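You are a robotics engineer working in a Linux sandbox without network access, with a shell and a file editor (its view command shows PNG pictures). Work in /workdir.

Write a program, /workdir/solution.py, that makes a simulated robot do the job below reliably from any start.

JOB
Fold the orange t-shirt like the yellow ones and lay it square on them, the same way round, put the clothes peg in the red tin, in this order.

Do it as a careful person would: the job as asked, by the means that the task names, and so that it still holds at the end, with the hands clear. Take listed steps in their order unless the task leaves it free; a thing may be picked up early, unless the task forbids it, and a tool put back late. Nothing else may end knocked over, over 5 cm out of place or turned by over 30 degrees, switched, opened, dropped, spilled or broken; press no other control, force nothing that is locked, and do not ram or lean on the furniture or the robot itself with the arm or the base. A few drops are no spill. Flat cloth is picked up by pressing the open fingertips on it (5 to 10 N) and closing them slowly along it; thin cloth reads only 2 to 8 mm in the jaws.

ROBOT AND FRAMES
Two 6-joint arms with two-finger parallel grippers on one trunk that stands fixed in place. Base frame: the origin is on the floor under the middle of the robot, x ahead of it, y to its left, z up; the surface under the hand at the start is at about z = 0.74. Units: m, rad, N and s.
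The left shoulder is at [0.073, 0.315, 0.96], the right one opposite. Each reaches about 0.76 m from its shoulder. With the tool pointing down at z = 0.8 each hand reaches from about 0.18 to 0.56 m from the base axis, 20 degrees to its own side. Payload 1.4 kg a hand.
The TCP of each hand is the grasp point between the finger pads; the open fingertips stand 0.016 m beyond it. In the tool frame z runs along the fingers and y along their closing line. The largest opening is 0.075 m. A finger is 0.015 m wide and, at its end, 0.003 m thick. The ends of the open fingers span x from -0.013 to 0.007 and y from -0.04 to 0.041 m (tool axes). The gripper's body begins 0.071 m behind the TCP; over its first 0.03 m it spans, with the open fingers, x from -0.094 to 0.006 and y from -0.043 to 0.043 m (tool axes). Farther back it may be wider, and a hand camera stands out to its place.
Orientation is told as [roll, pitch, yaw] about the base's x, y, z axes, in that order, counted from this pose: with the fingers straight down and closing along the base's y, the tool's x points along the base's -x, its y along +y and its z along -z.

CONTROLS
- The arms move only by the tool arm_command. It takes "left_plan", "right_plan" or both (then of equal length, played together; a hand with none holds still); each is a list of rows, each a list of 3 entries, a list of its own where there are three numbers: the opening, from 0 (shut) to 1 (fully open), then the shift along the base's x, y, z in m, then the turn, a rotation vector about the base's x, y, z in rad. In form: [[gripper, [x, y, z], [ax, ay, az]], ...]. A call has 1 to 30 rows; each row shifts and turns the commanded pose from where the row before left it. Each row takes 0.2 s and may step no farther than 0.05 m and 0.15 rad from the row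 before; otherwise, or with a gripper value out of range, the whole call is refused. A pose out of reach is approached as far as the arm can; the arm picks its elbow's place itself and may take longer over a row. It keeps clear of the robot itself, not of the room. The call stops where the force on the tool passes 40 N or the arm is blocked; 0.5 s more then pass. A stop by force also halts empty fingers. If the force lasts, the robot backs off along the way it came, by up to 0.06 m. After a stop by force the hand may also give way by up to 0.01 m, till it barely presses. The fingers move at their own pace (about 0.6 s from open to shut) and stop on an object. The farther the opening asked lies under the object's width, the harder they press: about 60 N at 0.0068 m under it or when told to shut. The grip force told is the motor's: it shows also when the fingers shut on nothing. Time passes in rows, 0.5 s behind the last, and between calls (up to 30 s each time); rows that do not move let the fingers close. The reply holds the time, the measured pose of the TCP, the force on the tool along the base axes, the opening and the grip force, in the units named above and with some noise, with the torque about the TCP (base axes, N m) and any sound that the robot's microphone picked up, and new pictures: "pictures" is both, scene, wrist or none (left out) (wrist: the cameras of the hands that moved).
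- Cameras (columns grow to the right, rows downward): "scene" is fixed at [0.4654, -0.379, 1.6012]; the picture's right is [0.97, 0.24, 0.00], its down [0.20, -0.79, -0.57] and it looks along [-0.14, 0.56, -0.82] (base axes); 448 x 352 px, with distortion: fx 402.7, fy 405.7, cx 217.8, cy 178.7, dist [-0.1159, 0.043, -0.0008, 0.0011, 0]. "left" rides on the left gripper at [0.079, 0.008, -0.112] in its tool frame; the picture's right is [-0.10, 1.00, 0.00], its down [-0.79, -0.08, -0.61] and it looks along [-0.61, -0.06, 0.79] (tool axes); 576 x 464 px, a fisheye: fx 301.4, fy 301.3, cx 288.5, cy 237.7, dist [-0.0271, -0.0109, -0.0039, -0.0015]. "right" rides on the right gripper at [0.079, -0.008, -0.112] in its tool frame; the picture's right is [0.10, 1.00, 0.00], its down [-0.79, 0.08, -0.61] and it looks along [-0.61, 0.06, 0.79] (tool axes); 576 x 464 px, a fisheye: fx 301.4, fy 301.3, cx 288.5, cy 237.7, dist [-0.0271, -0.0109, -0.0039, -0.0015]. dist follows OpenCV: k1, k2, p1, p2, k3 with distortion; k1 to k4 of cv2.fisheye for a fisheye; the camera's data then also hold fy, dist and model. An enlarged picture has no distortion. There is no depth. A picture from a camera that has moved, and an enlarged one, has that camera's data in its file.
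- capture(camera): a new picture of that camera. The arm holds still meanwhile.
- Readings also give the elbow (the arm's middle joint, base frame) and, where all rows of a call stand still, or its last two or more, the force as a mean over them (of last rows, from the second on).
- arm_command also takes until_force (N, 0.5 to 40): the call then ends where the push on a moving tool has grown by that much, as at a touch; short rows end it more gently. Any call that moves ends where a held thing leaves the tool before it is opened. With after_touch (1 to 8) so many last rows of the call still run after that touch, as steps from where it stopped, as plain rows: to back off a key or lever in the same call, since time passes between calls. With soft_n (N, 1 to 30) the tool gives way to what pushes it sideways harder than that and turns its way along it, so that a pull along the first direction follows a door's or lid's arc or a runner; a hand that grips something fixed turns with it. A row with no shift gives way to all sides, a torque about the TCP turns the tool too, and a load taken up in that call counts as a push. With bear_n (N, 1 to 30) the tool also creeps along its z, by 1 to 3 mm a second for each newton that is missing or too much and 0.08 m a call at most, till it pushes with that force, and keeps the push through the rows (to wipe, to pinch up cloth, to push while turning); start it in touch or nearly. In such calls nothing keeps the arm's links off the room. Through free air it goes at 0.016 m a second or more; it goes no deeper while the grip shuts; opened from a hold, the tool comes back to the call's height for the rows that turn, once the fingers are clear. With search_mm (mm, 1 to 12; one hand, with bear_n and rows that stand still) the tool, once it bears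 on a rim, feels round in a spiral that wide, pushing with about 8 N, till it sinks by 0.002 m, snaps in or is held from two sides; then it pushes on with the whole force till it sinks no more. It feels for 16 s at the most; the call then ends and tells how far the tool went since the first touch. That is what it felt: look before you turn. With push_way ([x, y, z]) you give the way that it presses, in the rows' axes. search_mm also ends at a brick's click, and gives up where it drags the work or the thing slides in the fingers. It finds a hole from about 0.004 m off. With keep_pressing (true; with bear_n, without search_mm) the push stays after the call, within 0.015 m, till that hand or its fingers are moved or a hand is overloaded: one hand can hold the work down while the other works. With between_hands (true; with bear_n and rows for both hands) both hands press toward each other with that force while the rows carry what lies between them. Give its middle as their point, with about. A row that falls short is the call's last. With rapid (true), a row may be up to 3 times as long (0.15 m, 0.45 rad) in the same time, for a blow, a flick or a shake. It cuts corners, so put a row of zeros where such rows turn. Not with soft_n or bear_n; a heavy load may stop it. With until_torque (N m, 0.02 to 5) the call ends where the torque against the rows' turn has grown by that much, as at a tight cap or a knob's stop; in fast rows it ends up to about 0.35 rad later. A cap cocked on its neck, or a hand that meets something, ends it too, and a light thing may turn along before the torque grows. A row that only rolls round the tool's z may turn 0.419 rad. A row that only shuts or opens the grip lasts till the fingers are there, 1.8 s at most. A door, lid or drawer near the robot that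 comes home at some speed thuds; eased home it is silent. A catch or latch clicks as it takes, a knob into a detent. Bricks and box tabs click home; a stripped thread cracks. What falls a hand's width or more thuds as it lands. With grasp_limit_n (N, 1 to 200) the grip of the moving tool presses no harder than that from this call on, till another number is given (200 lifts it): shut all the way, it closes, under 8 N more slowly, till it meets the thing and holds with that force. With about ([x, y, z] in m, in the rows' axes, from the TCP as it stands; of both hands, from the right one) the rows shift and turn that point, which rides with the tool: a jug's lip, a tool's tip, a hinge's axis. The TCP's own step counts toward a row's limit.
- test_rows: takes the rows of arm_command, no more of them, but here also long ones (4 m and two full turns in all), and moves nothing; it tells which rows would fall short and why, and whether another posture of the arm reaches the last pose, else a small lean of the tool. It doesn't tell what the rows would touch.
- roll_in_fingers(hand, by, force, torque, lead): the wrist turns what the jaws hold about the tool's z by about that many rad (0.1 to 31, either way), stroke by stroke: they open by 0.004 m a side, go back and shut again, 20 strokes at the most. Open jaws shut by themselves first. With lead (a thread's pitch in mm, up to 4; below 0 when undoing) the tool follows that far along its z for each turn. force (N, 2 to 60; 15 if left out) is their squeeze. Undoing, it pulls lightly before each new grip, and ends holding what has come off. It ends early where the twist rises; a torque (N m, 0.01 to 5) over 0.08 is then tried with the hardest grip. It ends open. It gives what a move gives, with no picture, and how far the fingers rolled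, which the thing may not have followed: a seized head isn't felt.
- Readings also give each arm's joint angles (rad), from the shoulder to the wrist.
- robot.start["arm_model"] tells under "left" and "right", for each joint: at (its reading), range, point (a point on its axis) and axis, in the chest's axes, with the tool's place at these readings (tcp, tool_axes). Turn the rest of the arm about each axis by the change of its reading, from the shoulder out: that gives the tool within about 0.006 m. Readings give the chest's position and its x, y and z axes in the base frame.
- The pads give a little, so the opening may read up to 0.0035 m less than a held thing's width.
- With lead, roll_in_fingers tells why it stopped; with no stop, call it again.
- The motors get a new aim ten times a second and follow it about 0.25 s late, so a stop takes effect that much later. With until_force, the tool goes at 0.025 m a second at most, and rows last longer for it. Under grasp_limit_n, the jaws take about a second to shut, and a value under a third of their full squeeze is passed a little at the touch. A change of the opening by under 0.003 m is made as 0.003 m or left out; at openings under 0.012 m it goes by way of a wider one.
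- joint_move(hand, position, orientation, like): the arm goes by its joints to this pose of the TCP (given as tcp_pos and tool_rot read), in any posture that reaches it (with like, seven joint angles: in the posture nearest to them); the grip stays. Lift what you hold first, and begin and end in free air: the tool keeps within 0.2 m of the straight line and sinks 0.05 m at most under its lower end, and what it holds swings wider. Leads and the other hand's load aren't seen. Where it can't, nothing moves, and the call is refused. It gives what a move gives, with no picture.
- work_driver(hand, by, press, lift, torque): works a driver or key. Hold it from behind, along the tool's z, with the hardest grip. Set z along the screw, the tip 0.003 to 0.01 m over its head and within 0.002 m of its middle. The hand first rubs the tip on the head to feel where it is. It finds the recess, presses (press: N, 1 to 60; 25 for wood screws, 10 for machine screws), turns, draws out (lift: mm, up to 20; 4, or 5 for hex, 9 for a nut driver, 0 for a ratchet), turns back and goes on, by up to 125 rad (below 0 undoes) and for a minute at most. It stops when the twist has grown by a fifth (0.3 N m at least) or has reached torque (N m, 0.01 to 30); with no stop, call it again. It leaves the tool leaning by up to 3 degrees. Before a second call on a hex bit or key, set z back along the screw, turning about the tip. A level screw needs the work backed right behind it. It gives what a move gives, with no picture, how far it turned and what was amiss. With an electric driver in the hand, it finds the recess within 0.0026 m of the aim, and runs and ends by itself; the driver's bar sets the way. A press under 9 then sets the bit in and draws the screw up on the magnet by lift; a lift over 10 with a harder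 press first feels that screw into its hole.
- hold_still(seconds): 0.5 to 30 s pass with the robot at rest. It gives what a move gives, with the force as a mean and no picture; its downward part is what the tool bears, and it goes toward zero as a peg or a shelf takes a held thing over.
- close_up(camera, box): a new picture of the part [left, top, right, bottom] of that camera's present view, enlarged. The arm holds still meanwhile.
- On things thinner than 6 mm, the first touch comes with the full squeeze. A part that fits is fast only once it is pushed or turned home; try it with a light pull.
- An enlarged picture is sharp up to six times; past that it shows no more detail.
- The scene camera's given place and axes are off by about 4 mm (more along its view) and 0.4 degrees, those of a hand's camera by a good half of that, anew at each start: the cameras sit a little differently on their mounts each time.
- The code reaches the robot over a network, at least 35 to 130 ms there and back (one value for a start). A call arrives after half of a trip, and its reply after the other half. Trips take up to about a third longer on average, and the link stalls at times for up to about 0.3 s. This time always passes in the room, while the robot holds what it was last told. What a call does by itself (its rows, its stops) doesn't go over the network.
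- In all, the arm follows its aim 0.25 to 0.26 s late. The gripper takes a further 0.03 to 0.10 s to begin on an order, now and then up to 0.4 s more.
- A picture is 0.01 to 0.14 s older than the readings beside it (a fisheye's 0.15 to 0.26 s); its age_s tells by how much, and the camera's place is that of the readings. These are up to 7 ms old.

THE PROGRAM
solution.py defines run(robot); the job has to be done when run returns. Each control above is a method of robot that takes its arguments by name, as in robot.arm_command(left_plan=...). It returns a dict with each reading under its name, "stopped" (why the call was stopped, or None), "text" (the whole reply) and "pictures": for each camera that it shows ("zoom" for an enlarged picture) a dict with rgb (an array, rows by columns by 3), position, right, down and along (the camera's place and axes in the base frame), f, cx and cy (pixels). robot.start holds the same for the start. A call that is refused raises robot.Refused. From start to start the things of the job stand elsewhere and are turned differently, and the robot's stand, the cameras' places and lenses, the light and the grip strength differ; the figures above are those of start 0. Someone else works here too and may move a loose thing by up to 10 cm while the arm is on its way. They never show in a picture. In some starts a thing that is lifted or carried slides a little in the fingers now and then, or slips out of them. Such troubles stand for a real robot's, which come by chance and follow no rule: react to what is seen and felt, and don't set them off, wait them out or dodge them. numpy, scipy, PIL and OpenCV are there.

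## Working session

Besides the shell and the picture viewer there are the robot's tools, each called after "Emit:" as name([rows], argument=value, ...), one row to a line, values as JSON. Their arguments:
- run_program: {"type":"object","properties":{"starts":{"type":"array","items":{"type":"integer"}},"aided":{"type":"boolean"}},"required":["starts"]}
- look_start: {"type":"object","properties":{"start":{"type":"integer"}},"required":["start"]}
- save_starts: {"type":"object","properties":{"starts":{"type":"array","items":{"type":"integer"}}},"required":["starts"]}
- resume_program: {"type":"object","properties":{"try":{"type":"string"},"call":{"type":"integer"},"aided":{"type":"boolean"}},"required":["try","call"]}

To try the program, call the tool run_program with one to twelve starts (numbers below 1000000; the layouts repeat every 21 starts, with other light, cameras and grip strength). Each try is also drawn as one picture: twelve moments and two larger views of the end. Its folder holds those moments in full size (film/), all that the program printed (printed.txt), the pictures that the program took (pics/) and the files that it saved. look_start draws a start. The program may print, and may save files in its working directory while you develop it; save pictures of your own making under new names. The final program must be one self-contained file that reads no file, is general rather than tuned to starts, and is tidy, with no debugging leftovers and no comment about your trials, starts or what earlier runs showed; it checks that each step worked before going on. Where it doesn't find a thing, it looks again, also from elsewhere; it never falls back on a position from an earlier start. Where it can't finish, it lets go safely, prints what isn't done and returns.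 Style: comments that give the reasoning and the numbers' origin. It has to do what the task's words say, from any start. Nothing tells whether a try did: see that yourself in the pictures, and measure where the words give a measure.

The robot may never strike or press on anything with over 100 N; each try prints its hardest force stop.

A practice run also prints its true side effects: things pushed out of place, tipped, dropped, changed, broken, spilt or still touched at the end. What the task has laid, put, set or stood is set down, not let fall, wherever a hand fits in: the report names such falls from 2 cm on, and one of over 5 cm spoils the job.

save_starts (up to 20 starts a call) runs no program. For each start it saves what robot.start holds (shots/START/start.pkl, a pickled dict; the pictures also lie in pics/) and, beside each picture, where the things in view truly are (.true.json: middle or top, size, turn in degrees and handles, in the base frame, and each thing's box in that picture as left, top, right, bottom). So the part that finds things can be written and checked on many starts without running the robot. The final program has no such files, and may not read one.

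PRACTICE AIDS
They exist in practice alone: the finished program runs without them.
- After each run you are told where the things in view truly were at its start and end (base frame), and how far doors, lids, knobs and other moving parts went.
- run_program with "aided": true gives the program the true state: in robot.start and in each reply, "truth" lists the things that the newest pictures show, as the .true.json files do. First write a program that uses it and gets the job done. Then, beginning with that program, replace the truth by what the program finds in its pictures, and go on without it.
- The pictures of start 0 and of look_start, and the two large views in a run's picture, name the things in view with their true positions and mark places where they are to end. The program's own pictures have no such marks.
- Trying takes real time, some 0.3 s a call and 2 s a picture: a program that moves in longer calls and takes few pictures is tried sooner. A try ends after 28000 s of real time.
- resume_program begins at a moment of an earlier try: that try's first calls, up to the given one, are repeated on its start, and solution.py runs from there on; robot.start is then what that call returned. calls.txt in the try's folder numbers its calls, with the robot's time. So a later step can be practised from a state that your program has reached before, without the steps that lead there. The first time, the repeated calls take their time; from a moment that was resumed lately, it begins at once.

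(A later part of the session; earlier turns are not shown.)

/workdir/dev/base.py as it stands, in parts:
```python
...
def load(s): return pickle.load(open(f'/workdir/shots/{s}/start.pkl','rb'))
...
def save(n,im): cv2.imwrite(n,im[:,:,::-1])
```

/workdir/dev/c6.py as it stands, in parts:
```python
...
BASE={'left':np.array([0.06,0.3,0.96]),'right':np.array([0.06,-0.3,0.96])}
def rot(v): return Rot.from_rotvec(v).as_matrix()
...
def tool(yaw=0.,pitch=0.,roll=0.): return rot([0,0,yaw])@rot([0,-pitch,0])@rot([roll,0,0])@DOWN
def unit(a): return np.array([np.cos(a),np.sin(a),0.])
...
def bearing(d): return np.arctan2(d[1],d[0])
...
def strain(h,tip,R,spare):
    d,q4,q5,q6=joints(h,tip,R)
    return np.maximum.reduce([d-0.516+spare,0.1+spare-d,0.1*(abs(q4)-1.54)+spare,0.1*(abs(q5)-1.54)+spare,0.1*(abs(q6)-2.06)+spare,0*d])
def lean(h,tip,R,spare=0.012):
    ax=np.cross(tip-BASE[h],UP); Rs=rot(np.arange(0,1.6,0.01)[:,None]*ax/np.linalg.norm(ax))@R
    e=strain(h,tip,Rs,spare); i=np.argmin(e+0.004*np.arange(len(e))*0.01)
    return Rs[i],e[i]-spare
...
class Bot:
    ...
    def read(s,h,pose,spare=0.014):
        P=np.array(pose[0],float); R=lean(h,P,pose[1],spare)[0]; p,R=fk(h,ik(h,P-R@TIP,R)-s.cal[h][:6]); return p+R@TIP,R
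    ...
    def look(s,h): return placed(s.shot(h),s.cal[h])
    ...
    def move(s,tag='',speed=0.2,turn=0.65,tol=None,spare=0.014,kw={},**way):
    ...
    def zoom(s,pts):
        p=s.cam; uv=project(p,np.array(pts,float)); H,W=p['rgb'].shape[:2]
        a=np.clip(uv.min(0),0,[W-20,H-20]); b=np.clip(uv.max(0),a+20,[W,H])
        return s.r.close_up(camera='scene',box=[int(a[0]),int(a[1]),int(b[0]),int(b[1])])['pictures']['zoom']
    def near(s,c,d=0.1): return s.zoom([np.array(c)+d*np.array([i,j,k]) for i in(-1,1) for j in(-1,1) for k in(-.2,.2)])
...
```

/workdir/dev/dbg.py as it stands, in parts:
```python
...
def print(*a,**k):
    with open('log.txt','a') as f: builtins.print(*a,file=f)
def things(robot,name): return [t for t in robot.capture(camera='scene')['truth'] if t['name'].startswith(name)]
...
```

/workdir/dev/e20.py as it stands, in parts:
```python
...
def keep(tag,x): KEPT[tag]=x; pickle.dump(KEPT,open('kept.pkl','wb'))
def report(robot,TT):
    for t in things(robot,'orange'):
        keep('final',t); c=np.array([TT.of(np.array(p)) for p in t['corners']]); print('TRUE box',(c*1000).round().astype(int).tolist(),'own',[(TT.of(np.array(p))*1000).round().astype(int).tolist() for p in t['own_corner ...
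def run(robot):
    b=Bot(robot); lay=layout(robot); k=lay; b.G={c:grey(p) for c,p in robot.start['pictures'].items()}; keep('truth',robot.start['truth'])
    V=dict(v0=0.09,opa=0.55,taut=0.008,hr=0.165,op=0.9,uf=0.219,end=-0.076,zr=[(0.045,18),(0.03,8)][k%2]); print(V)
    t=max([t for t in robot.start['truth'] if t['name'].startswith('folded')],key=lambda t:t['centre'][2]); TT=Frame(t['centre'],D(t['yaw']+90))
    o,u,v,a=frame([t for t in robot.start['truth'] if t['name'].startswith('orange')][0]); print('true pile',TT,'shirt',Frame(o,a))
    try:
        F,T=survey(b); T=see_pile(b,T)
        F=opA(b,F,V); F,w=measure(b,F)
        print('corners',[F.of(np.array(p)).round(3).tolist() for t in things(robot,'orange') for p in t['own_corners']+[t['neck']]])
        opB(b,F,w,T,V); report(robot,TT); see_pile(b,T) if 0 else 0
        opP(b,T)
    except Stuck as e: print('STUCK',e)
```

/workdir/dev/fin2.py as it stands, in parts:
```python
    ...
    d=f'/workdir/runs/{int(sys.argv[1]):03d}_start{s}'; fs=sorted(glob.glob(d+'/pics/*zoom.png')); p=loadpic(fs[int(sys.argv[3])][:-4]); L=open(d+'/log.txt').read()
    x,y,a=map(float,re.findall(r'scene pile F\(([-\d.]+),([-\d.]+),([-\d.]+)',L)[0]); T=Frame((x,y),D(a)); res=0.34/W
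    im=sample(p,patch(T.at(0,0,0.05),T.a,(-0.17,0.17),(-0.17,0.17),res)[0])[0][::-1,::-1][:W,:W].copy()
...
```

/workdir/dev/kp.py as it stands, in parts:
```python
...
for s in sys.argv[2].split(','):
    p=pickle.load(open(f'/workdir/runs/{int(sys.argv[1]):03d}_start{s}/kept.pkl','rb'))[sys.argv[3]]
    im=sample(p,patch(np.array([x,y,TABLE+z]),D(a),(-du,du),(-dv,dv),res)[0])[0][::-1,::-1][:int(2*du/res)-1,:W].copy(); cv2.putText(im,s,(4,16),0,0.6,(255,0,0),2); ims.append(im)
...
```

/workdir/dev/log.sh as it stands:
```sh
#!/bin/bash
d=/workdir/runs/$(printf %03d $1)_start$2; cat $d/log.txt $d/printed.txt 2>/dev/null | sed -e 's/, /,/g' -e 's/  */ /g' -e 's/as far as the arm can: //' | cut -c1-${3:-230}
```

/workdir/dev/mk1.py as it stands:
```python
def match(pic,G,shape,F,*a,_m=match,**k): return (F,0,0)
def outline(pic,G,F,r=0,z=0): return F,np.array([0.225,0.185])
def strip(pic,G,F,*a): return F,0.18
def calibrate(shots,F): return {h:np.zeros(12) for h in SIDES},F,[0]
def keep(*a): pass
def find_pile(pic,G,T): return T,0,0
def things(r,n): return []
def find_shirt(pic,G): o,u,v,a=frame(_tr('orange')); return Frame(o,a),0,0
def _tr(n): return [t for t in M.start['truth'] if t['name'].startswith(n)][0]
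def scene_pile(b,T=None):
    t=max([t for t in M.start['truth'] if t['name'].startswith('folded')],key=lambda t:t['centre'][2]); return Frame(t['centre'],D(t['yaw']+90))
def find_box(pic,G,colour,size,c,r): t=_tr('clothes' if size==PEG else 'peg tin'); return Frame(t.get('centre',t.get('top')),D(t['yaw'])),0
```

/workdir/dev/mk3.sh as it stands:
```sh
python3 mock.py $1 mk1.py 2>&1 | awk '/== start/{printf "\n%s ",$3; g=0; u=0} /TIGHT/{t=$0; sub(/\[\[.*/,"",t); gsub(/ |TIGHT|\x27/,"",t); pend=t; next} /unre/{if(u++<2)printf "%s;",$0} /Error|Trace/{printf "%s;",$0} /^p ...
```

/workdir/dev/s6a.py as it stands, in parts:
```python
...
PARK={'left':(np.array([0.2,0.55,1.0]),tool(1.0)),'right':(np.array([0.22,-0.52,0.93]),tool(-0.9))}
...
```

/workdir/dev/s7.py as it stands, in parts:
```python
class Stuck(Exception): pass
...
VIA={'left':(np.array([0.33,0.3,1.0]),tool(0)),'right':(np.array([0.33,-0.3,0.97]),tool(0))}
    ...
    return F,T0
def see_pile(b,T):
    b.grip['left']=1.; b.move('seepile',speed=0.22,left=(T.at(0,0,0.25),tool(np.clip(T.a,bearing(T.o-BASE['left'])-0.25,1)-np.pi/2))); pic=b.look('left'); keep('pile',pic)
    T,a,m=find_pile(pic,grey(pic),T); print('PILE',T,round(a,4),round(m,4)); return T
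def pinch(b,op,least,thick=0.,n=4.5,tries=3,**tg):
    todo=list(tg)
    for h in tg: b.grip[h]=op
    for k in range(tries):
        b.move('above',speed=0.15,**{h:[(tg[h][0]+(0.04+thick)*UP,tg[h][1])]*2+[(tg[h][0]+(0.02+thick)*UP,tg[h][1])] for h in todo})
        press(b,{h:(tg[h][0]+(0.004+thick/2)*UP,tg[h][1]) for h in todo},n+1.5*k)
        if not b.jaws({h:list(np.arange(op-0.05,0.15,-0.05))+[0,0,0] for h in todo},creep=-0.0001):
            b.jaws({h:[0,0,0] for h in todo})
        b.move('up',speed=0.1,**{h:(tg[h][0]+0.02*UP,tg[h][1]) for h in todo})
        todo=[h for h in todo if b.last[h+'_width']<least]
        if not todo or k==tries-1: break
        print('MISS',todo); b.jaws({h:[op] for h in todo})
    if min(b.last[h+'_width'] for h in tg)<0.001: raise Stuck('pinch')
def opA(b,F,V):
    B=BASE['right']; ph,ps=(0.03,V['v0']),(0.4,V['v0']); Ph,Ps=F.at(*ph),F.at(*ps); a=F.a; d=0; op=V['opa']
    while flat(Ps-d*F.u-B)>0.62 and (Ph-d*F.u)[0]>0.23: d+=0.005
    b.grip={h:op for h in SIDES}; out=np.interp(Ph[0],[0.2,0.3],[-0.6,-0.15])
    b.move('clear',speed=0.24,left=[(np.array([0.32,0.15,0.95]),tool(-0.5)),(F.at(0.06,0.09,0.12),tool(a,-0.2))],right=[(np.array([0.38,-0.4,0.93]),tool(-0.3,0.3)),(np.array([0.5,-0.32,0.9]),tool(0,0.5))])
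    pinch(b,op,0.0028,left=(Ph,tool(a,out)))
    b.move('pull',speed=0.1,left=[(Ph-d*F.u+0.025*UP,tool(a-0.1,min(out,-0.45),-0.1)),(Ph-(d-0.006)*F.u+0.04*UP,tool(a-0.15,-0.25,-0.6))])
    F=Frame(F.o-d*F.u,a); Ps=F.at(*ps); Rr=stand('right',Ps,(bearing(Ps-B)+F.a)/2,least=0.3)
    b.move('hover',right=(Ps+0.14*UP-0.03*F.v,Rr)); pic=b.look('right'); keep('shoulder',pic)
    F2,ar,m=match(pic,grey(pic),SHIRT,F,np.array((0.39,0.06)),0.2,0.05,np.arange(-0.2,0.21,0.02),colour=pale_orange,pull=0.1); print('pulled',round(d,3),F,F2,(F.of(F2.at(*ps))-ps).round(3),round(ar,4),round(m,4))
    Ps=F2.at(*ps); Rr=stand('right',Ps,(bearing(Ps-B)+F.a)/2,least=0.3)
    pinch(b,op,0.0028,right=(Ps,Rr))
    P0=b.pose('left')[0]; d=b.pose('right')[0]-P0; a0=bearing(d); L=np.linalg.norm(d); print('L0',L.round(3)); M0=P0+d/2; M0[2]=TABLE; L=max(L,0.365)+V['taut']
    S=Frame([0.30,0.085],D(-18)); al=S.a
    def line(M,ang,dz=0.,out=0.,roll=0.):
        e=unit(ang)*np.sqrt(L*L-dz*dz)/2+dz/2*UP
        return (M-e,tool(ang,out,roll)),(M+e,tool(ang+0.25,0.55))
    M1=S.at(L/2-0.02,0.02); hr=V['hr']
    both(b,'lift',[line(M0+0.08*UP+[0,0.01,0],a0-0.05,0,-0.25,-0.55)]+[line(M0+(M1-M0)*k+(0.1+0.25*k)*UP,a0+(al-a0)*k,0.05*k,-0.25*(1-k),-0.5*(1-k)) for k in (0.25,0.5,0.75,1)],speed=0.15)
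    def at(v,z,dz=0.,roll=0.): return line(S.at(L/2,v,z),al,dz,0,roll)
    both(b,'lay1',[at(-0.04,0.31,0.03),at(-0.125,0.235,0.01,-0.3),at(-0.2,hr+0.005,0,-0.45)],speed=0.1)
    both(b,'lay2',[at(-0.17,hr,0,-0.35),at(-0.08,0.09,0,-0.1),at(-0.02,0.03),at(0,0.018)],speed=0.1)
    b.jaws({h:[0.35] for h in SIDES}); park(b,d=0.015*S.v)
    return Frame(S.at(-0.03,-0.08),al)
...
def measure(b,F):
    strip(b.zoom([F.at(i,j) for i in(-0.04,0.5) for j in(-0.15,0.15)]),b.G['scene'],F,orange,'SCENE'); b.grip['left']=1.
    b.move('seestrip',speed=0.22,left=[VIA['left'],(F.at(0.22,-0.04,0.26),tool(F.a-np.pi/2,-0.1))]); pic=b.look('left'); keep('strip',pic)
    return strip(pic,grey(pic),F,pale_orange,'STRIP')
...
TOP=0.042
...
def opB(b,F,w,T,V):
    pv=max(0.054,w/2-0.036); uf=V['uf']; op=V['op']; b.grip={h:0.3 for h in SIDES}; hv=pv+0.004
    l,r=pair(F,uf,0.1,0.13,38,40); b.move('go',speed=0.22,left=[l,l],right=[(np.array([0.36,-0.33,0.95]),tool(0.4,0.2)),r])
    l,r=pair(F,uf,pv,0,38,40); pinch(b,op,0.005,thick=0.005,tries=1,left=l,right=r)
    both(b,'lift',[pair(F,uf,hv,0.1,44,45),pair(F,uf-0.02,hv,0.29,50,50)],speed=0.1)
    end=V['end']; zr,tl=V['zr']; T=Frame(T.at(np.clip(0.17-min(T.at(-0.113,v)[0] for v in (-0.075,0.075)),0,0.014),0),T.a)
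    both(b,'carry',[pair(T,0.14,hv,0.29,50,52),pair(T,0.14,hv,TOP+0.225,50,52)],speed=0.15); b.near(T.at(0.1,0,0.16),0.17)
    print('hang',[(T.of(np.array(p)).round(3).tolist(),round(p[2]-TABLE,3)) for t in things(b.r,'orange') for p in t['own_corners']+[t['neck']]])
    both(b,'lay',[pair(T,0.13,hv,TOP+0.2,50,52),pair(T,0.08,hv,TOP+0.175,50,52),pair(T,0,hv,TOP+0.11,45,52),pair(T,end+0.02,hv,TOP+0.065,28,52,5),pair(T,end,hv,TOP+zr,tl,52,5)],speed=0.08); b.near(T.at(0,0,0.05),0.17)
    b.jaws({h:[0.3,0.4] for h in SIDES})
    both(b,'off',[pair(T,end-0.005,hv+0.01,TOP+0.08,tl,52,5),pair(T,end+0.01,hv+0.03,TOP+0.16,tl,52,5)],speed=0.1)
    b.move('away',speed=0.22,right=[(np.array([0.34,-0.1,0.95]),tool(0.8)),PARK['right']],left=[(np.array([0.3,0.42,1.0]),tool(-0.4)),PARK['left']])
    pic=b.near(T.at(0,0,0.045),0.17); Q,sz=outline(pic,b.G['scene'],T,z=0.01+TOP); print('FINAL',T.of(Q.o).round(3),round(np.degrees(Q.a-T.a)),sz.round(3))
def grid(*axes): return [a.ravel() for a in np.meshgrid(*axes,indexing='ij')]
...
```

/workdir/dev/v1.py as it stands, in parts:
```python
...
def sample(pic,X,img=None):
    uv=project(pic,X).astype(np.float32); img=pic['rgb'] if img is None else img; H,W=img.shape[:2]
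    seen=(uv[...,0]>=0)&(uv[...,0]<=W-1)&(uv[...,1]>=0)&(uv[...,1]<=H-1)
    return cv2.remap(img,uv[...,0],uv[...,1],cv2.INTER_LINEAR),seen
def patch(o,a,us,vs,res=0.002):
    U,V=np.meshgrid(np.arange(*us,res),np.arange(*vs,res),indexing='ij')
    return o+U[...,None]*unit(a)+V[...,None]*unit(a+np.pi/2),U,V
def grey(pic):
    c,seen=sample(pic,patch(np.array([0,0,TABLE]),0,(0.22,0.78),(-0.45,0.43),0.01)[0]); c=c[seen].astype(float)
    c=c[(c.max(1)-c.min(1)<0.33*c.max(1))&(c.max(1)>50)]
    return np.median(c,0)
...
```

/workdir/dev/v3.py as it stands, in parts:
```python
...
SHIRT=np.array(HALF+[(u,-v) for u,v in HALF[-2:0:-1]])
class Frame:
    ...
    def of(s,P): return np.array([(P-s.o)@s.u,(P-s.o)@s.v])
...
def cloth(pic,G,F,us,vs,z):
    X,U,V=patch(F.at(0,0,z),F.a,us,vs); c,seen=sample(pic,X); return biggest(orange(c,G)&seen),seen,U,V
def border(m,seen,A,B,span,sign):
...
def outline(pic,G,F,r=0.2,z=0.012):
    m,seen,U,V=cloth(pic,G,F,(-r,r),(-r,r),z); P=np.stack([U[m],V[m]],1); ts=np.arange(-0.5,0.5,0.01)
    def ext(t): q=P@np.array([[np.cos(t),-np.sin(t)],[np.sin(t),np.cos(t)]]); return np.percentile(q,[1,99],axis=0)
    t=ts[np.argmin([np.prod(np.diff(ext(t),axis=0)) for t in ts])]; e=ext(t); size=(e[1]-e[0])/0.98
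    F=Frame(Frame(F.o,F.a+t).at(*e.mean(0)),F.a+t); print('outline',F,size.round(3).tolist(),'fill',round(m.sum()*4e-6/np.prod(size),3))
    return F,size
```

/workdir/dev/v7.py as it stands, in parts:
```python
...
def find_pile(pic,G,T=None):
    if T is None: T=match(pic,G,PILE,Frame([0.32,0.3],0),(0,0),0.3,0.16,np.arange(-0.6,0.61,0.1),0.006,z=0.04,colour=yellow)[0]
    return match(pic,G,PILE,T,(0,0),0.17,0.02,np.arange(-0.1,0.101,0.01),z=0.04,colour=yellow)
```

View /workdir/dev/o.png

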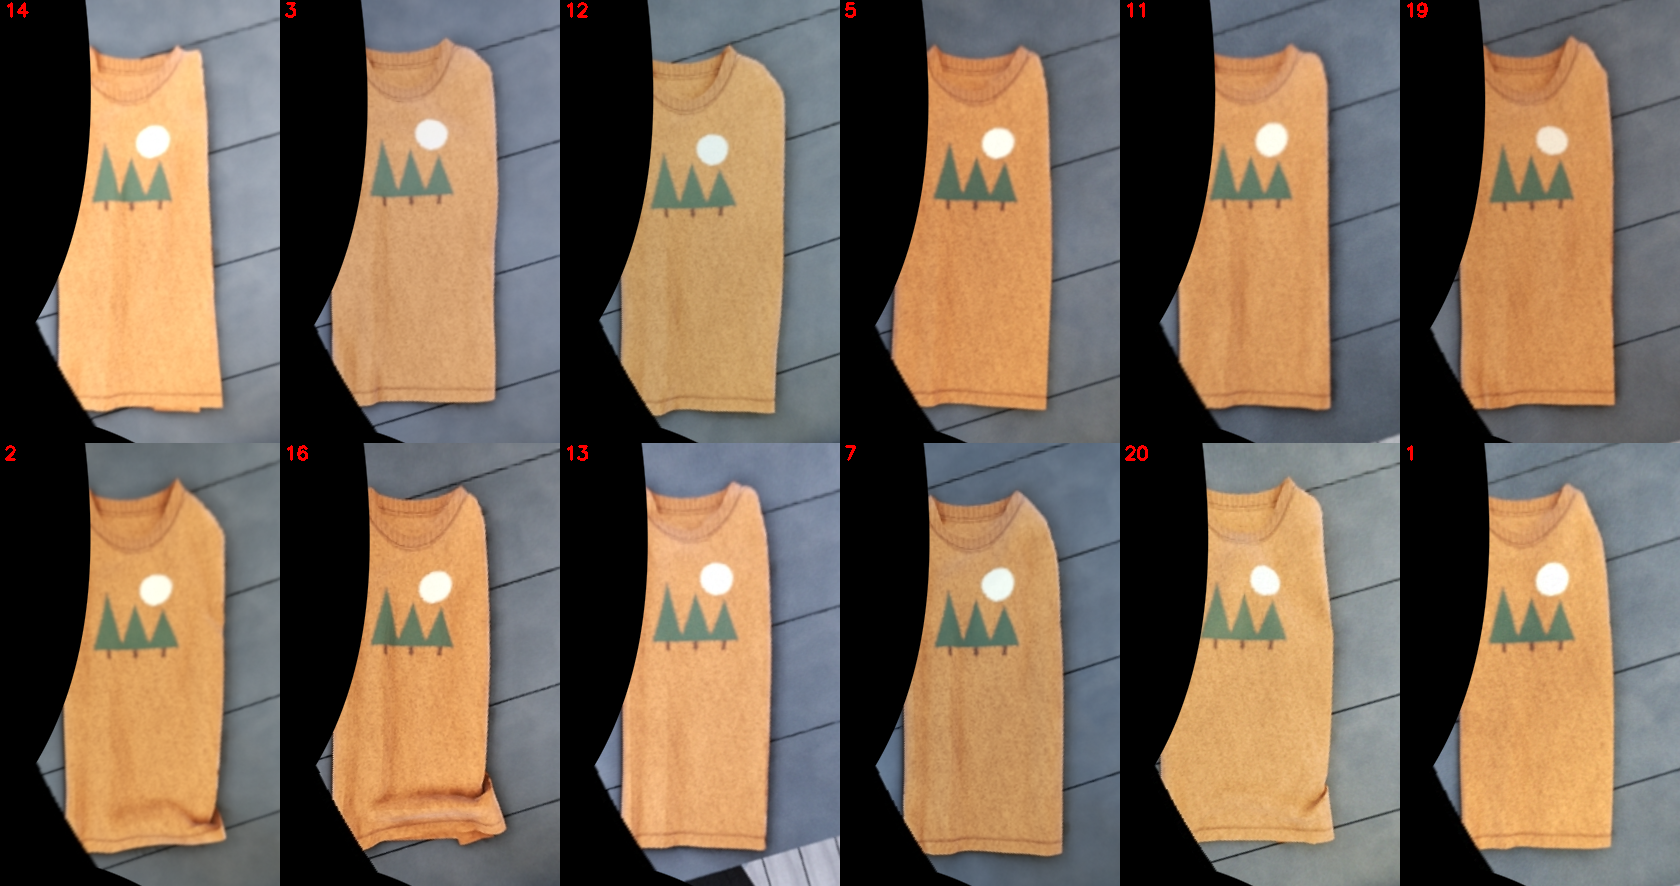

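```bash
cd /workdir/dev && cat > sh.py <<'E'
import sys,pickle,re
from base import save
from c6 import *
for f in ('v1','v3'): exec(open(f+'.py').read())
ims=[]
for s in sys.argv[2].split(','):
    d=f'/workdir/runs/{int(sys.argv[1]):03d}_start{s}'; p=pickle.load(open(d+'/kept.pkl','rb'))['shoulder']; L=[l for l in open(d+'/log.txt') if l.startswith('pulled')][0]
    F,F2=[Frame((float(x),float(y)),D(float(a))) for x,y,a in re.findall(r'F\(([-\d.]+),([-\d.]+),([-\d.]+)',L)]; res=0.0012
    im=sample(p,patch(F.at(0,0,0.003),F.a,(0.25,0.55),(-0.2,0.3),res)[0])[0][::-1,::-1][:249,:416].copy()
    for G,c in ((F,(0,0,255)),(F2,(0,255,0))): cv2.polylines(im,[(([0.55,0.3]-np.array([F.of(G.at(*q)) for q in SHIRT]))/res)[:,::-1].astype(np.int32)],True,c)
    cv2.putText(im,s,(4,16),0,0.6,(255,0,0),2); ims.append(im)
save('o.png',np.hstack(ims))
E
python3 sh.py 24 3,20,7,13; ./log.sh 24 3 110 | sed -n '/^PILE/,/lay2 r/p' | grep -v '^ *!!'
```

```text
PILE F(0.289,0.280,9.2) 0.0349 0.0015
 56.7 clear l [229,-98,860] r=[-1,11,-2] Fz=-1.2 w=41.0 e=[-3,-3,0] [-1,1,-1] 
 56.7 clear r [511,-305,905] r=[1,-30,-1] Fz=-1.4 w=41.3 e=[1,3,-1] [1,1,0] 
 58.4 above l [204,-91,759] r=[0,34,-1] Fz=0.3 w=41.0 e=[2,4,-1] [0,0,0] 
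 60.1 press l [204,-96,747] r=[-1,33,-1] Fz=7.6 w=41.0 e=[2,-1,3] [0,0,0] 
 63.9 jaws l [204,-96,746] r=[0,33,-1] Fz=9.2 w=3.0 
 65.1 up l [202,-95,756] r=[0,34,-1] Fz=-2.9 w=3.0 e=[0,0,-4] [0,0,0] 
 67.0 pull l [199,-86,777] r=[-32,15,-8] Fz=-1.6 w=3.0 e=[-8,9,-2] [2,2,0] 
 68.6 hover r [582,-107,885] r=[1,-24,10] Fz=-1.6 w=41.3 e=[11,8,0] [1,-2,0] 
pulled 0 F(0.166,-0.189,-0.5) F(0.141,-0.171,-1.7) [-0.023 0.01 ] 0.0368 0.0006
 72.1 above r [541,-79,765] r=[0,-18,10] Fz=2.3 w=41.3 e=[-6,-6,0] [-1,1,-1] 
 73.9 press r [543,-77,748] r=[0,-19,11] Fz=7.5 w=41.3 e=[-4,-3,0] [0,1,0] 
 81.5 jaws r [543,-76,748] r=[0,-19,11] Fz=8.9 w=5.8 
 82.9 up r [542,-77,761] r=[0,-19,11] Fz=-1.6 w=3.4 e=[-5,-4,-4] [-1,1,0] 
L0 0.339
 86.9 lift l [301,109,1069] r=[-7,-20,-17] Fz=-1.9 w=2.9 e=[9,-7,5] [-2,-2,-1] 
 86.9 lift r [630,18,1121] r=[45,-60,-36] Fz=-1.6 w=3.4 e=[-5,3,-7] [-1,2,2] 
 91.3 lay1 l [248,-100,910] r=[-25,-2,-18] Fz=1.8 w=2.9 e=[4,0,1] [0,-1,0] 
 91.3 lay1 r [594,-201,913] r=[1,-32,-4] Fz=0.8 w=3.2 e=[-6,2,-4] [0,1,0] 
 95.0 lay2 l [310,85,759] r=[0,-2,-19] Fz=1.3 w=2.9 e=[7,-7,1] [-1,-1,-1] 
 95.0 lay2 r [653,-6,774] r=[10,-44,-11] Fz=1.9 w=3.2 e=[-1,2,7] [0,-1,0] 
```

View /workdir/dev/o.png

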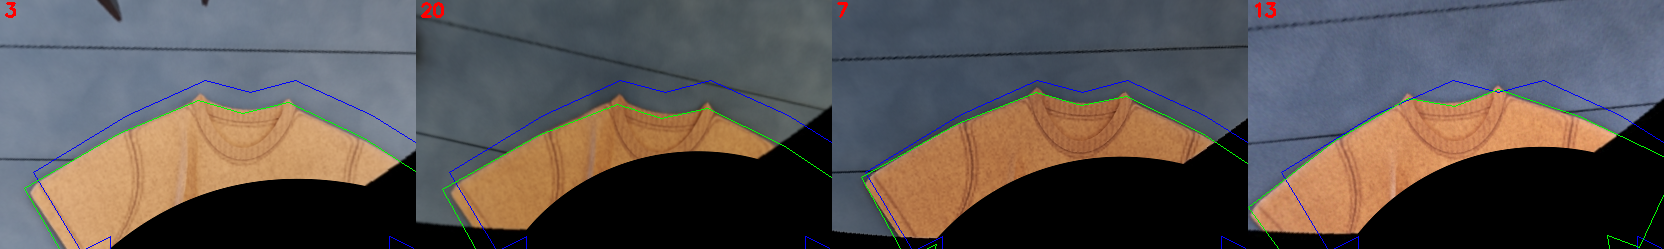

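```bash
cd /workdir/dev && ls ../runs/024_start16/film; ./log.sh 24 16 100 | sed -n '/^PILE/,/park r/p' | grep -v '^ *!!' | grep -E 'pull|lift|lay|park r| up '; python3 -c "
import cv2,numpy as np,glob
ims=[]
for s in (16,2):
    fs=sorted(glob.glob(f'/workdir/runs/024_start{s}/film/*'))
    ims.append(np.hstack([cv2.resize(cv2.imread(fs[i]),(520,400)) for i in (4,5,6)]))
cv2.imwrite('o.png',np.vstack(ims))"
```

```text
00_0s.png
01_18s.png
02_33s.png
03_53s.png
04_69s.png
05_88s.png
06_101s.png
07_123s.png
08_130s.png
09_150s.png
10_165s.png
11_190s.png
 70.4 up l [240,-41,763] r=[1,24,13] Fz=-2.4 w=2.7 e=[2,1,1] [0,0,0] 
 83.2 up l [239,-39,759] r=[1,24,13] Fz=-1.8 w=4.8 e=[0,3,-3] [1,0,0] 
 85.2 pull l [223,-39,779] r=[-33,16,4] Fz=-1.8 w=4.8 e=[-5,3,-1] [1,1,0] 
pulled 0.015 F(0.218,-0.143,12.6) F(0.200,-0.133,12.6) [-0.016 0.014] 0.0284 0.001
 97.2 up r [559,47,753] r=[1,-31,23] Fz=-1.8 w=3.4 e=[-2,-1,-7] [0,0,0] 
101.0 lift l [294,108,1065] r=[-8,-18,-17] Fz=-1.9 w=3.4 e=[10,-4,3] [-2,-2,0] 
101.0 lift r [629,7,1114] r=[41,-59,-32] Fz=1.5 w=3.4 e=[-4,5,2] [0,0,2] 
105.2 lay1 l [240,-101,911] r=[-26,0,-19] Fz=0.5 w=3.4 e=[5,0,2] [0,-1,0] 
105.2 lay1 r [579,-213,900] r=[1,-28,-4] Fz=-0.3 w=3.4 e=[-6,0,-9] [0,2,1] 
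108.8 lay2 l [300,83,759] r=[-1,0,-19] Fz=1.4 w=3.4 e=[6,-6,1] [-1,-1,-1] 
108.8 lay2 r [644,-22,756] r=[7,-40,-8] Fz=1.0 w=3.4 e=[-3,1,-1] [-1,1,0] 
115.7 park r [229,-520,938] r=[0,-2,-52] Fz=-1.2 w=26.3 e=[8,-9,8] [-3,-1,0] 
```

View /workdir/dev/o.png

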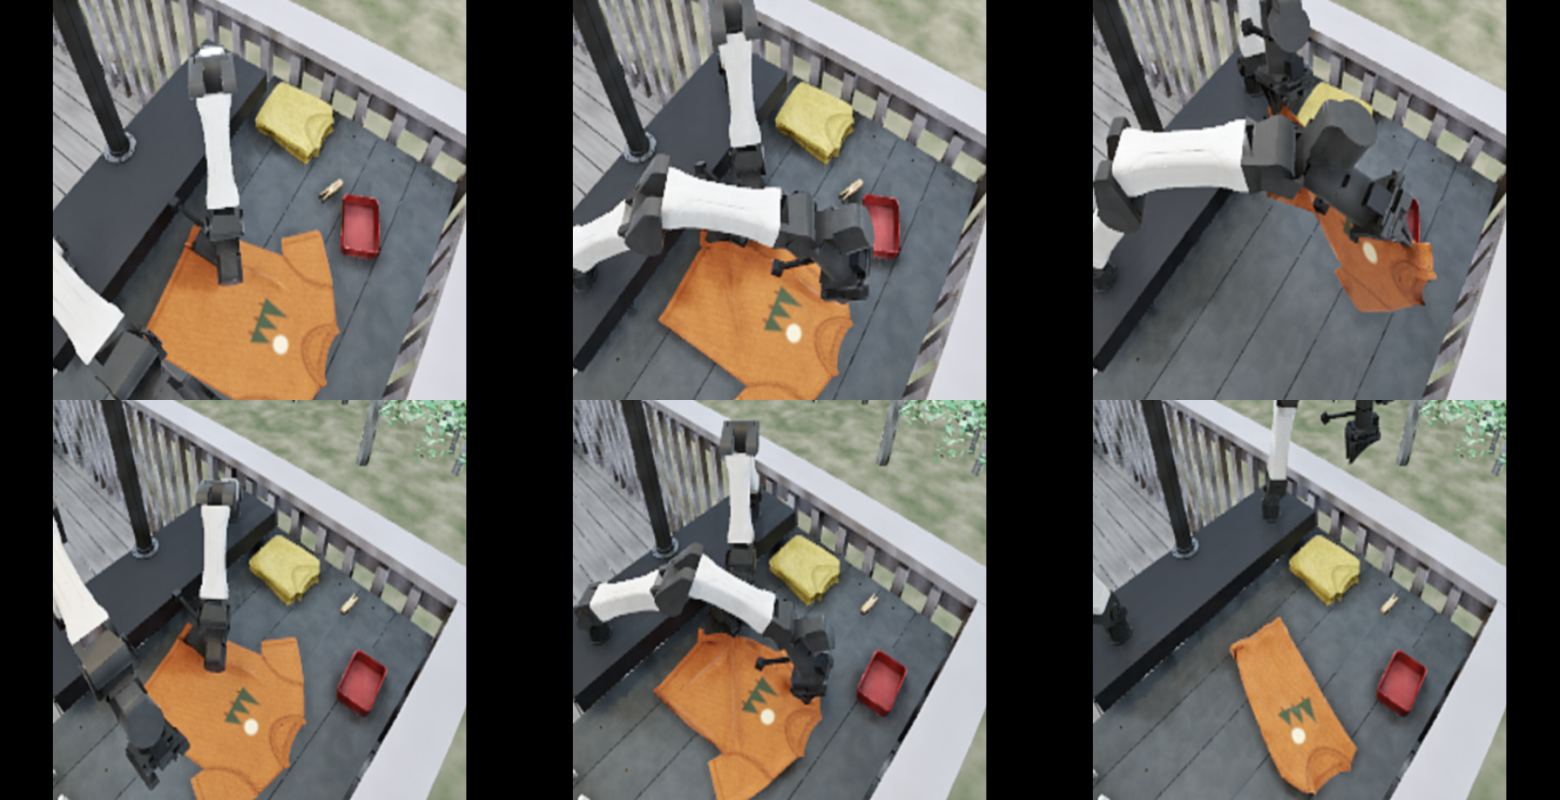

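```bash
cd /workdir/dev && ./log.sh 24 16 150 | sed -n '/^PEG F/,$p' | grep -v '^ *!!' | head -12; for s in 2 7 1 13; do ./log.sh 24 $s 130 | sed -n '/^PEG F/,$p' | grep -E 'TIN w|^place| in | out |PEG F' | cut -c1-120 | tail -5; done; python3 - <<'E'
s=open('s7.py').read()
a=s.index('def see_pile'); b=s.index('def pinch'); s=s[:a]+'''def vantage(h,P,yaw,far):
    d=P-BASE[h]; yaw=np.clip(yaw,bearing(d)-1.8,bearing(d)+1.8)
    for t in np.arange(0,1,0.03):
        R=rot(t*unit(bearing(d)-np.pi/2))@tool(yaw,-0.23); tip=P-R@(far*np.array([-0.225,0,0.974])+[0.082,0,-0.126])
        if strain(h,tip,R,0.018)<=0: break
    return tip,R
def see(b,h,P,yaw,far,via=[]):
    b.move('see',speed=0.22,**{h:via+[vantage(h,P,yaw,far)]}); return b.look(h)
def see_pile(b,T):
    pic=see(b,'left',T.at(0,0,TOP),T.a-np.pi/2,0.36); keep('pile',pic)
    T,a,m=find_pile(pic,grey(pic),T); print('PILE',T,round(a,4),round(m,4)); return T
'''+s[b:]
s=s.replace("; b.grip['left']=1.\n    b.move('seestrip',speed=0.22,left=[VIA['left'],(F.at(0.22,-0.04,0.26),tool(F.a-np.pi/2,-0.1))]); pic=b.look('left'); keep('strip',pic)","\n    pic=see(b,'left',F.at(0.23,0),F.a-np.pi/2,0.39,[VIA['left']]); keep('strip',pic)")
s=s.replace("out=np.interp(Ph[0],[0.2,0.3],[-0.6,-0.15])","out=np.interp(Ph[0],[0.19,0.28],[-0.45,-0.15])")
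s=s.replace("(Ph-d*F.u+0.025*UP,tool(a-0.1,min(out,-0.45),-0.1)),(Ph-(d-0.006)*F.u+0.04*UP,tool(a-0.15,-0.25,-0.6))])","(Ph-d*F.u+0.025*UP,tool(a-0.05,-0.3,-0.1)),(Ph-(d-0.012)*F.u+0.035*UP,tool(a-0.1,-0.3,-0.6))]); neck(b,F,'pulled')")
s=s.replace("    pinch(b,op,0.0028,left=(Ph,tool(a,out)))\n","    neck(b,F,'start'); pinch(b,op,0.0028,left=(Ph,tool(a,out))); neck(b,F,'pinched')\n")
s=s.replace("a0-0.05,0,-0.25,-0.55)]","a0-0.05,0,-0.3,-0.55)]").replace("0.05*k,-0.25*(1-k),-0.5*(1-k))","0.05*k,-0.3*(1-k)+k*V['out'],-0.5*(1-k))").replace("return line(S.at(L/2,v,z),al,dz,0,roll)","return line(S.at(L/2,v,z),al,dz,V['out'],roll)")
s=s.replace("    b.move('away',speed=0.22,right=[(np.array([0.34,-0.1,0.95]),tool(0.8)),PARK['right']],left=[(np.array([0.3,0.42,1.0]),tool(-0.4)),PARK['left']])\n    pic=b.near(T.at(0,0,0.045),0.17); Q,sz=outline(pic,b.G['scene'],T,z=0.01+TOP)","    v=vantage('left',T.at(0,0,TOP+0.015),T.a-np.pi/2,0.37); b.move('away',speed=0.22,right=[(np.array([0.34,-0.1,0.95]),tool(0.8)),PARK['right']],left=[v,v])\n    pic=b.look('left'); keep('packet',pic); Q,sz=outline(pic,grey(pic),T,z=0.015+TOP)")
open('s7.py','w').write(s)
e=open('e20.py').read().replace("def report","def neck(b,F,tag): print('neck',tag,[(F.of(np.array(p))*1000).round().astype(int).tolist() for t in things(b.r,'orange') for p in [t['neck']]+t['own_corners'][:2]])\ndef report").replace("v0=0.09,","v0=0.09,out=-0.25,").replace("; see_pile(b,T) if 0 else 0","")
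open('e20.py','w').write(e)
E
sed -i 's/return biggest(orange(c,G)&seen)/return biggest(pale_orange(c,G)\&seen)/' v3.py; ./mk.sh c6.py dbg.py v1.py v3.py v7.py v5.py s6a.py s7.py e20.py; bash mk3.sh 2,3,5,11,12,14,16,19,20,13 | sed 's/place.*//' | cut -c1-330
```

```text
PEG F(0.474,0.306,69.8) [np.float64(0.0027328240695185363),np.float64(0.081),np.float64(0.018)] TIN F(0.587,0.253,116.6) [np.float64(0.002989748616845
grasp [ 0. 0. 15.] 0.08
170.8 topeg l [465,308,809] r=[2,-14,69] Fz=1.2 w=44.8 e=[-2,3,-3] [0,1,1] 
PEG wrist F(0.482,0.304,70.0) [np.float64(0.005623035585356641),np.float64(0.078),np.float64(0.018)]
grasp [ 0. -4. 20.] 0.19
173.6 over l [478,305,767] r=[-4,-19,71] Fz=1.7 w=44.8 e=[3,1,1] [0,-1,0] 
175.4 press l [478,306,746] r=[-4,-20,71] Fz=7.0 w=44.7 e=[4,3,4] [1,-1,0] 
178.4 jaws l [461,311,743] r=[1,-20,69] Fz=9.6 w=0.0 
180.0 up l [479,301,822] r=[-4,-19,71] Fz=-1.8 w=0.0 e=[4,-2,0] [0,-1,0] 
place [-24. -8.] 0.012 -0.01 0.0 gap 0.009 0.49
181.7 totin l [589,269,833] r=[-8,-19,94] Fz=-0.7 w=0.0 e=[4,0,1] [0,-1,-1] 
TIN wrist F(0.590,0.259,115.3) [np.float64(0.018423812842030624),np.float64(0.158),np.float64(0.099)]
place [-24. -48.] -0.012 0.02 0.0 gap 0.003 0.94
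TIN wrist F(0.683,0.209,97.8) [np.float64(0.0022540809293848892),np.float64(0.138),np.float64(0.1)]
place [-24. -48.] -0.012 0.02 0.0 gap 0.003 0.94
170.3 in l [680,183,795] r=[-58,-19,96] Fz=5.2 w=16.5 e=[8,1,18] [0,-3,0] 
176.4 out l [457,289,978] r=[-55,-20,95] Fz=-0.3 w=31.4 e=[0,-3,-5] [0,0,-1] 
place [-12. -48.] 0.012 0.02 0.0 gap 0.002 0.96
TIN wrist F(0.729,0.280,93.9) [np.float64(0.0020342948201038874),np.float64(0.14),np.float64(0.098)]
place [-12. -48.] 0.012 0.02 0.0 gap 0.002 0.96
177.7 in l [721,289,785] r=[-53,-5,90] Fz=4.6 w=16.4 e=[6,-1,12] [-1,-2,0] 
184.2 out l [453,297,973] r=[-51,-7,89] Fz=1.0 w=31.3 e=[-1,-2,-5] [1,0,-1] 
place [-12. -28.] 0.012 -0.02 0.006 gap 0.005 0.79
TIN wrist F(0.651,0.325,113.7) [np.float64(0.024981488153456074),np.float64(0.115),np.float64(0.101)]
place [-12. -28.] 0.012 -0.02 0.006 gap 0.005 0.79
169.9 in l [662,358,781] r=[-34,-27,120] Fz=4.8 w=16.6 e=[7,3,18] [1,-2,0] 
175.3 out l [444,304,952] r=[-78,6,127] Fz=-1.6 w=31.3 e=[-5,0,-15] [-1,1,-1] 
place [ 24. -32.] -0.012 0.0 0.0 gap 0.003 0.85
TIN wrist F(0.709,0.337,51.1) [np.float64(0.001677303273610513),np.float64(0.138),np.float64(0.1)]
place [ 36. -32.] -0.012 0.0 0.0 gap 0.003 0.9
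171.6 in l [689,337,753] r=[-30,-9,90] Fz=1.0 w=16.5 e=[2,0,2] [0,0,0] 
177.4 out l [440,307,964] r=[-31,-9,91] Fz=1.2 w=31.3 e=[5,3,4] [0,-1,1] 
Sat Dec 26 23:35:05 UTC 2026

2 {left:-49}@see;{left:-23}@clear;{left:2,right:4}@off;{left:-21}@away;{left:-42}@topeg;
3 {left:3}@off; unreachable left [0.14 0.278 0.937] 0.006; unreachable left [0.129 0.267 0.936] 0.007;{left:-45}@away;{left:-38}@topeg;
5 {left:-34}@see;{left:-27}@clear;{left:15,right:2,arms:14}@off;{left:-18}@away;{left:-45}@topeg;
11 {left:-16}@away;{left:-53}@topeg;
12 {left:-29}@see;{left:-24}@clear; unreachable left [0.121 0.277 0.928] 0.002; unreachable left [0.108 0.262 0.926] 0.002;{left:-11}@away;{left:-39}@topeg;
14 {left:-38}@see;{left:-18}@clear;{left:3,right:16,arms:18}@lay;{left:3,right:16}@jaws;{left:1}@off; unreachable left [0.129 0.28 0.93 ] 0.006; unreachable left [0.119 0.266 0.929] 0.002;{left:-12}@away;{left:-39}@topeg;
16 {left:-24}@away;{left:-44}@topeg;
19 
20 {left:-21}@away;{left:-45}@topeg;
13 
```

```bash
cd /workdir/dev && python3 - <<'E'
s=open('s7.py').read()
a=s.index('def vantage'); b=s.index('def see('); s=s[:a]+'''def vantage(h,P,yaw,far):
    az=bearing(P-BASE[h]); yaw=np.clip(yaw,az-1.8,az+1.8); tip=P+(far-0.13)*UP
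    for _ in range(5):
        R=lean(h,tip,tool(yaw,-0.15),0.018)[0]; c=(P-tip)@R-[0.082,0,-0.126]; tip=tip-0.7*(c[0]+0.23*c[2])*unit(yaw)
    return tip,R
'''+s[b:]
s=s.replace("pic=see(b,'left',F.at(0.23,0),F.a-np.pi/2,0.39,[VIA['left']])","pic=see(b,'right',F.at(0.21,0),F.a+np.pi/2,0.39,[VIA['right']])")
s=s.replace("left=[l,l],right=[(np.array([0.36,-0.33,0.95]),tool(0.4,0.2)),r])","left=[(np.array([0.36,0.42,1.0]),tool(0.2)),(np.array([0.42,0.22,0.95]),tool(-1.,0.3)),l],right=[r,r,r])")
s=s.replace("T.a-np.pi/2,0.36)","T.a-np.pi/2,0.34)").replace("T.a-np.pi/2,0.37)","T.a-np.pi/2,0.34)")
open('s7.py','w').write(s)
E
./mk.sh c6.py dbg.py v1.py v3.py v7.py v5.py s6a.py s7.py e20.py; bash mk3.sh 2,3,5,11,12,14,16,19,20,13 | sed 's/place.*//' | cut -c1-330; python3 mock.py 3 mk1.py | grep -A1 -E 'TIGHT' | cut -c1-140 | head -20
```

```text
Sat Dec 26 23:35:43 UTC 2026

2 {left:2,right:4}@off;
3 {left:3}@off;
5 {left:15,right:2,arms:14}@off;
11 
12 
14 {left:3,right:16,arms:18}@lay;{left:3,right:16}@jaws;{left:1}@off;
16 
19 
20 
13 
      TIGHT {'left': 13} [[0.21, -0.1, 0.74], [0.49, -0.32, 0.91]]
 42.6 press l [211, -96, 728] r=[1, 21, 1] Fz=0 w=41.2 e=[4, 4, -16] [1, -2, -1] 
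      TIGHT {'left': 12} [[0.21, -0.1, 0.74], [0.49, -0.32, 0.91]]
 45.2 jaws l [211, -96, 727] r=[1, 21, 1] Fz=0 w=3.0  
      TIGHT {'left': 12} [[0.21, -0.1, 0.77], [0.49, -0.32, 0.91]]
 46.4 up l [206, -100, 760] r=[0, 22, 1] Fz=0 w=3.0 e=[-1, 0, 0] [0, 0, 0] 
--
      TIGHT {'arms': 4} [[0.47, 0.01, 0.78], [0.43, -0.11, 0.77]]
 88.0 above l [471, 0, 766] r=[0, -39, -108] Fz=0 w=67.5 e=[0, -1, 1] [0, 0, 0] 
--
      TIGHT {'arms': 4} [[0.47, 0.02, 0.74], [0.42, -0.12, 0.74]]
 89.8 press l [465, 13, 727] r=[-2, -35, -106] Fz=0 w=67.5 e=[-6, 11, -19] [3, 1, 0] 
--
      TIGHT {'arms': 16} [[0.47, 0.02, 0.74], [0.42, -0.12, 0.74]]
 93.8 jaws l [465, 13, 726] r=[-3, -35, -106] Fz=0 w=3.0  
--
      TIGHT {'arms': 5} [[0.48, 0.01, 0.77], [0.43, -0.11, 0.77]]
 95.0 up l [472, 3, 760] r=[0, -38, -108] Fz=0 w=3.0 e=[1, 1, 0] [0, 0, 0] 
--
      TIGHT {'arms': 8} [[0.46, 0.02, 1.04], [0.41, -0.11, 1.04]]
```

```bash
cd /workdir/dev && python3 -c "
import cv2,numpy as np,glob,pickle
ims=[]
for s,t in ((16,'peg'),(16,'tin'),(2,'tin'),(1,'tin')):
    K=pickle.load(open(f'/workdir/runs/024_start{s}/kept.pkl','rb')); ims.append(cv2.resize(K[t]['rgb'][:,:,::-1],(420,338)))
fs=[sorted(glob.glob(f'/workdir/runs/024_start{s}/pics/*zoom.png'))[-2] for s in (16,7,2,1)]
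cv2.imwrite('o.png',np.vstack([np.hstack(ims),np.hstack([cv2.resize(cv2.imread(f),(420,338)) for f in fs])]))"; grep -n -B1 -A3 'grasp_limit' ../runs/024_start16/calls.txt | cut -c1-260 | head
```

```text
(no output)
```

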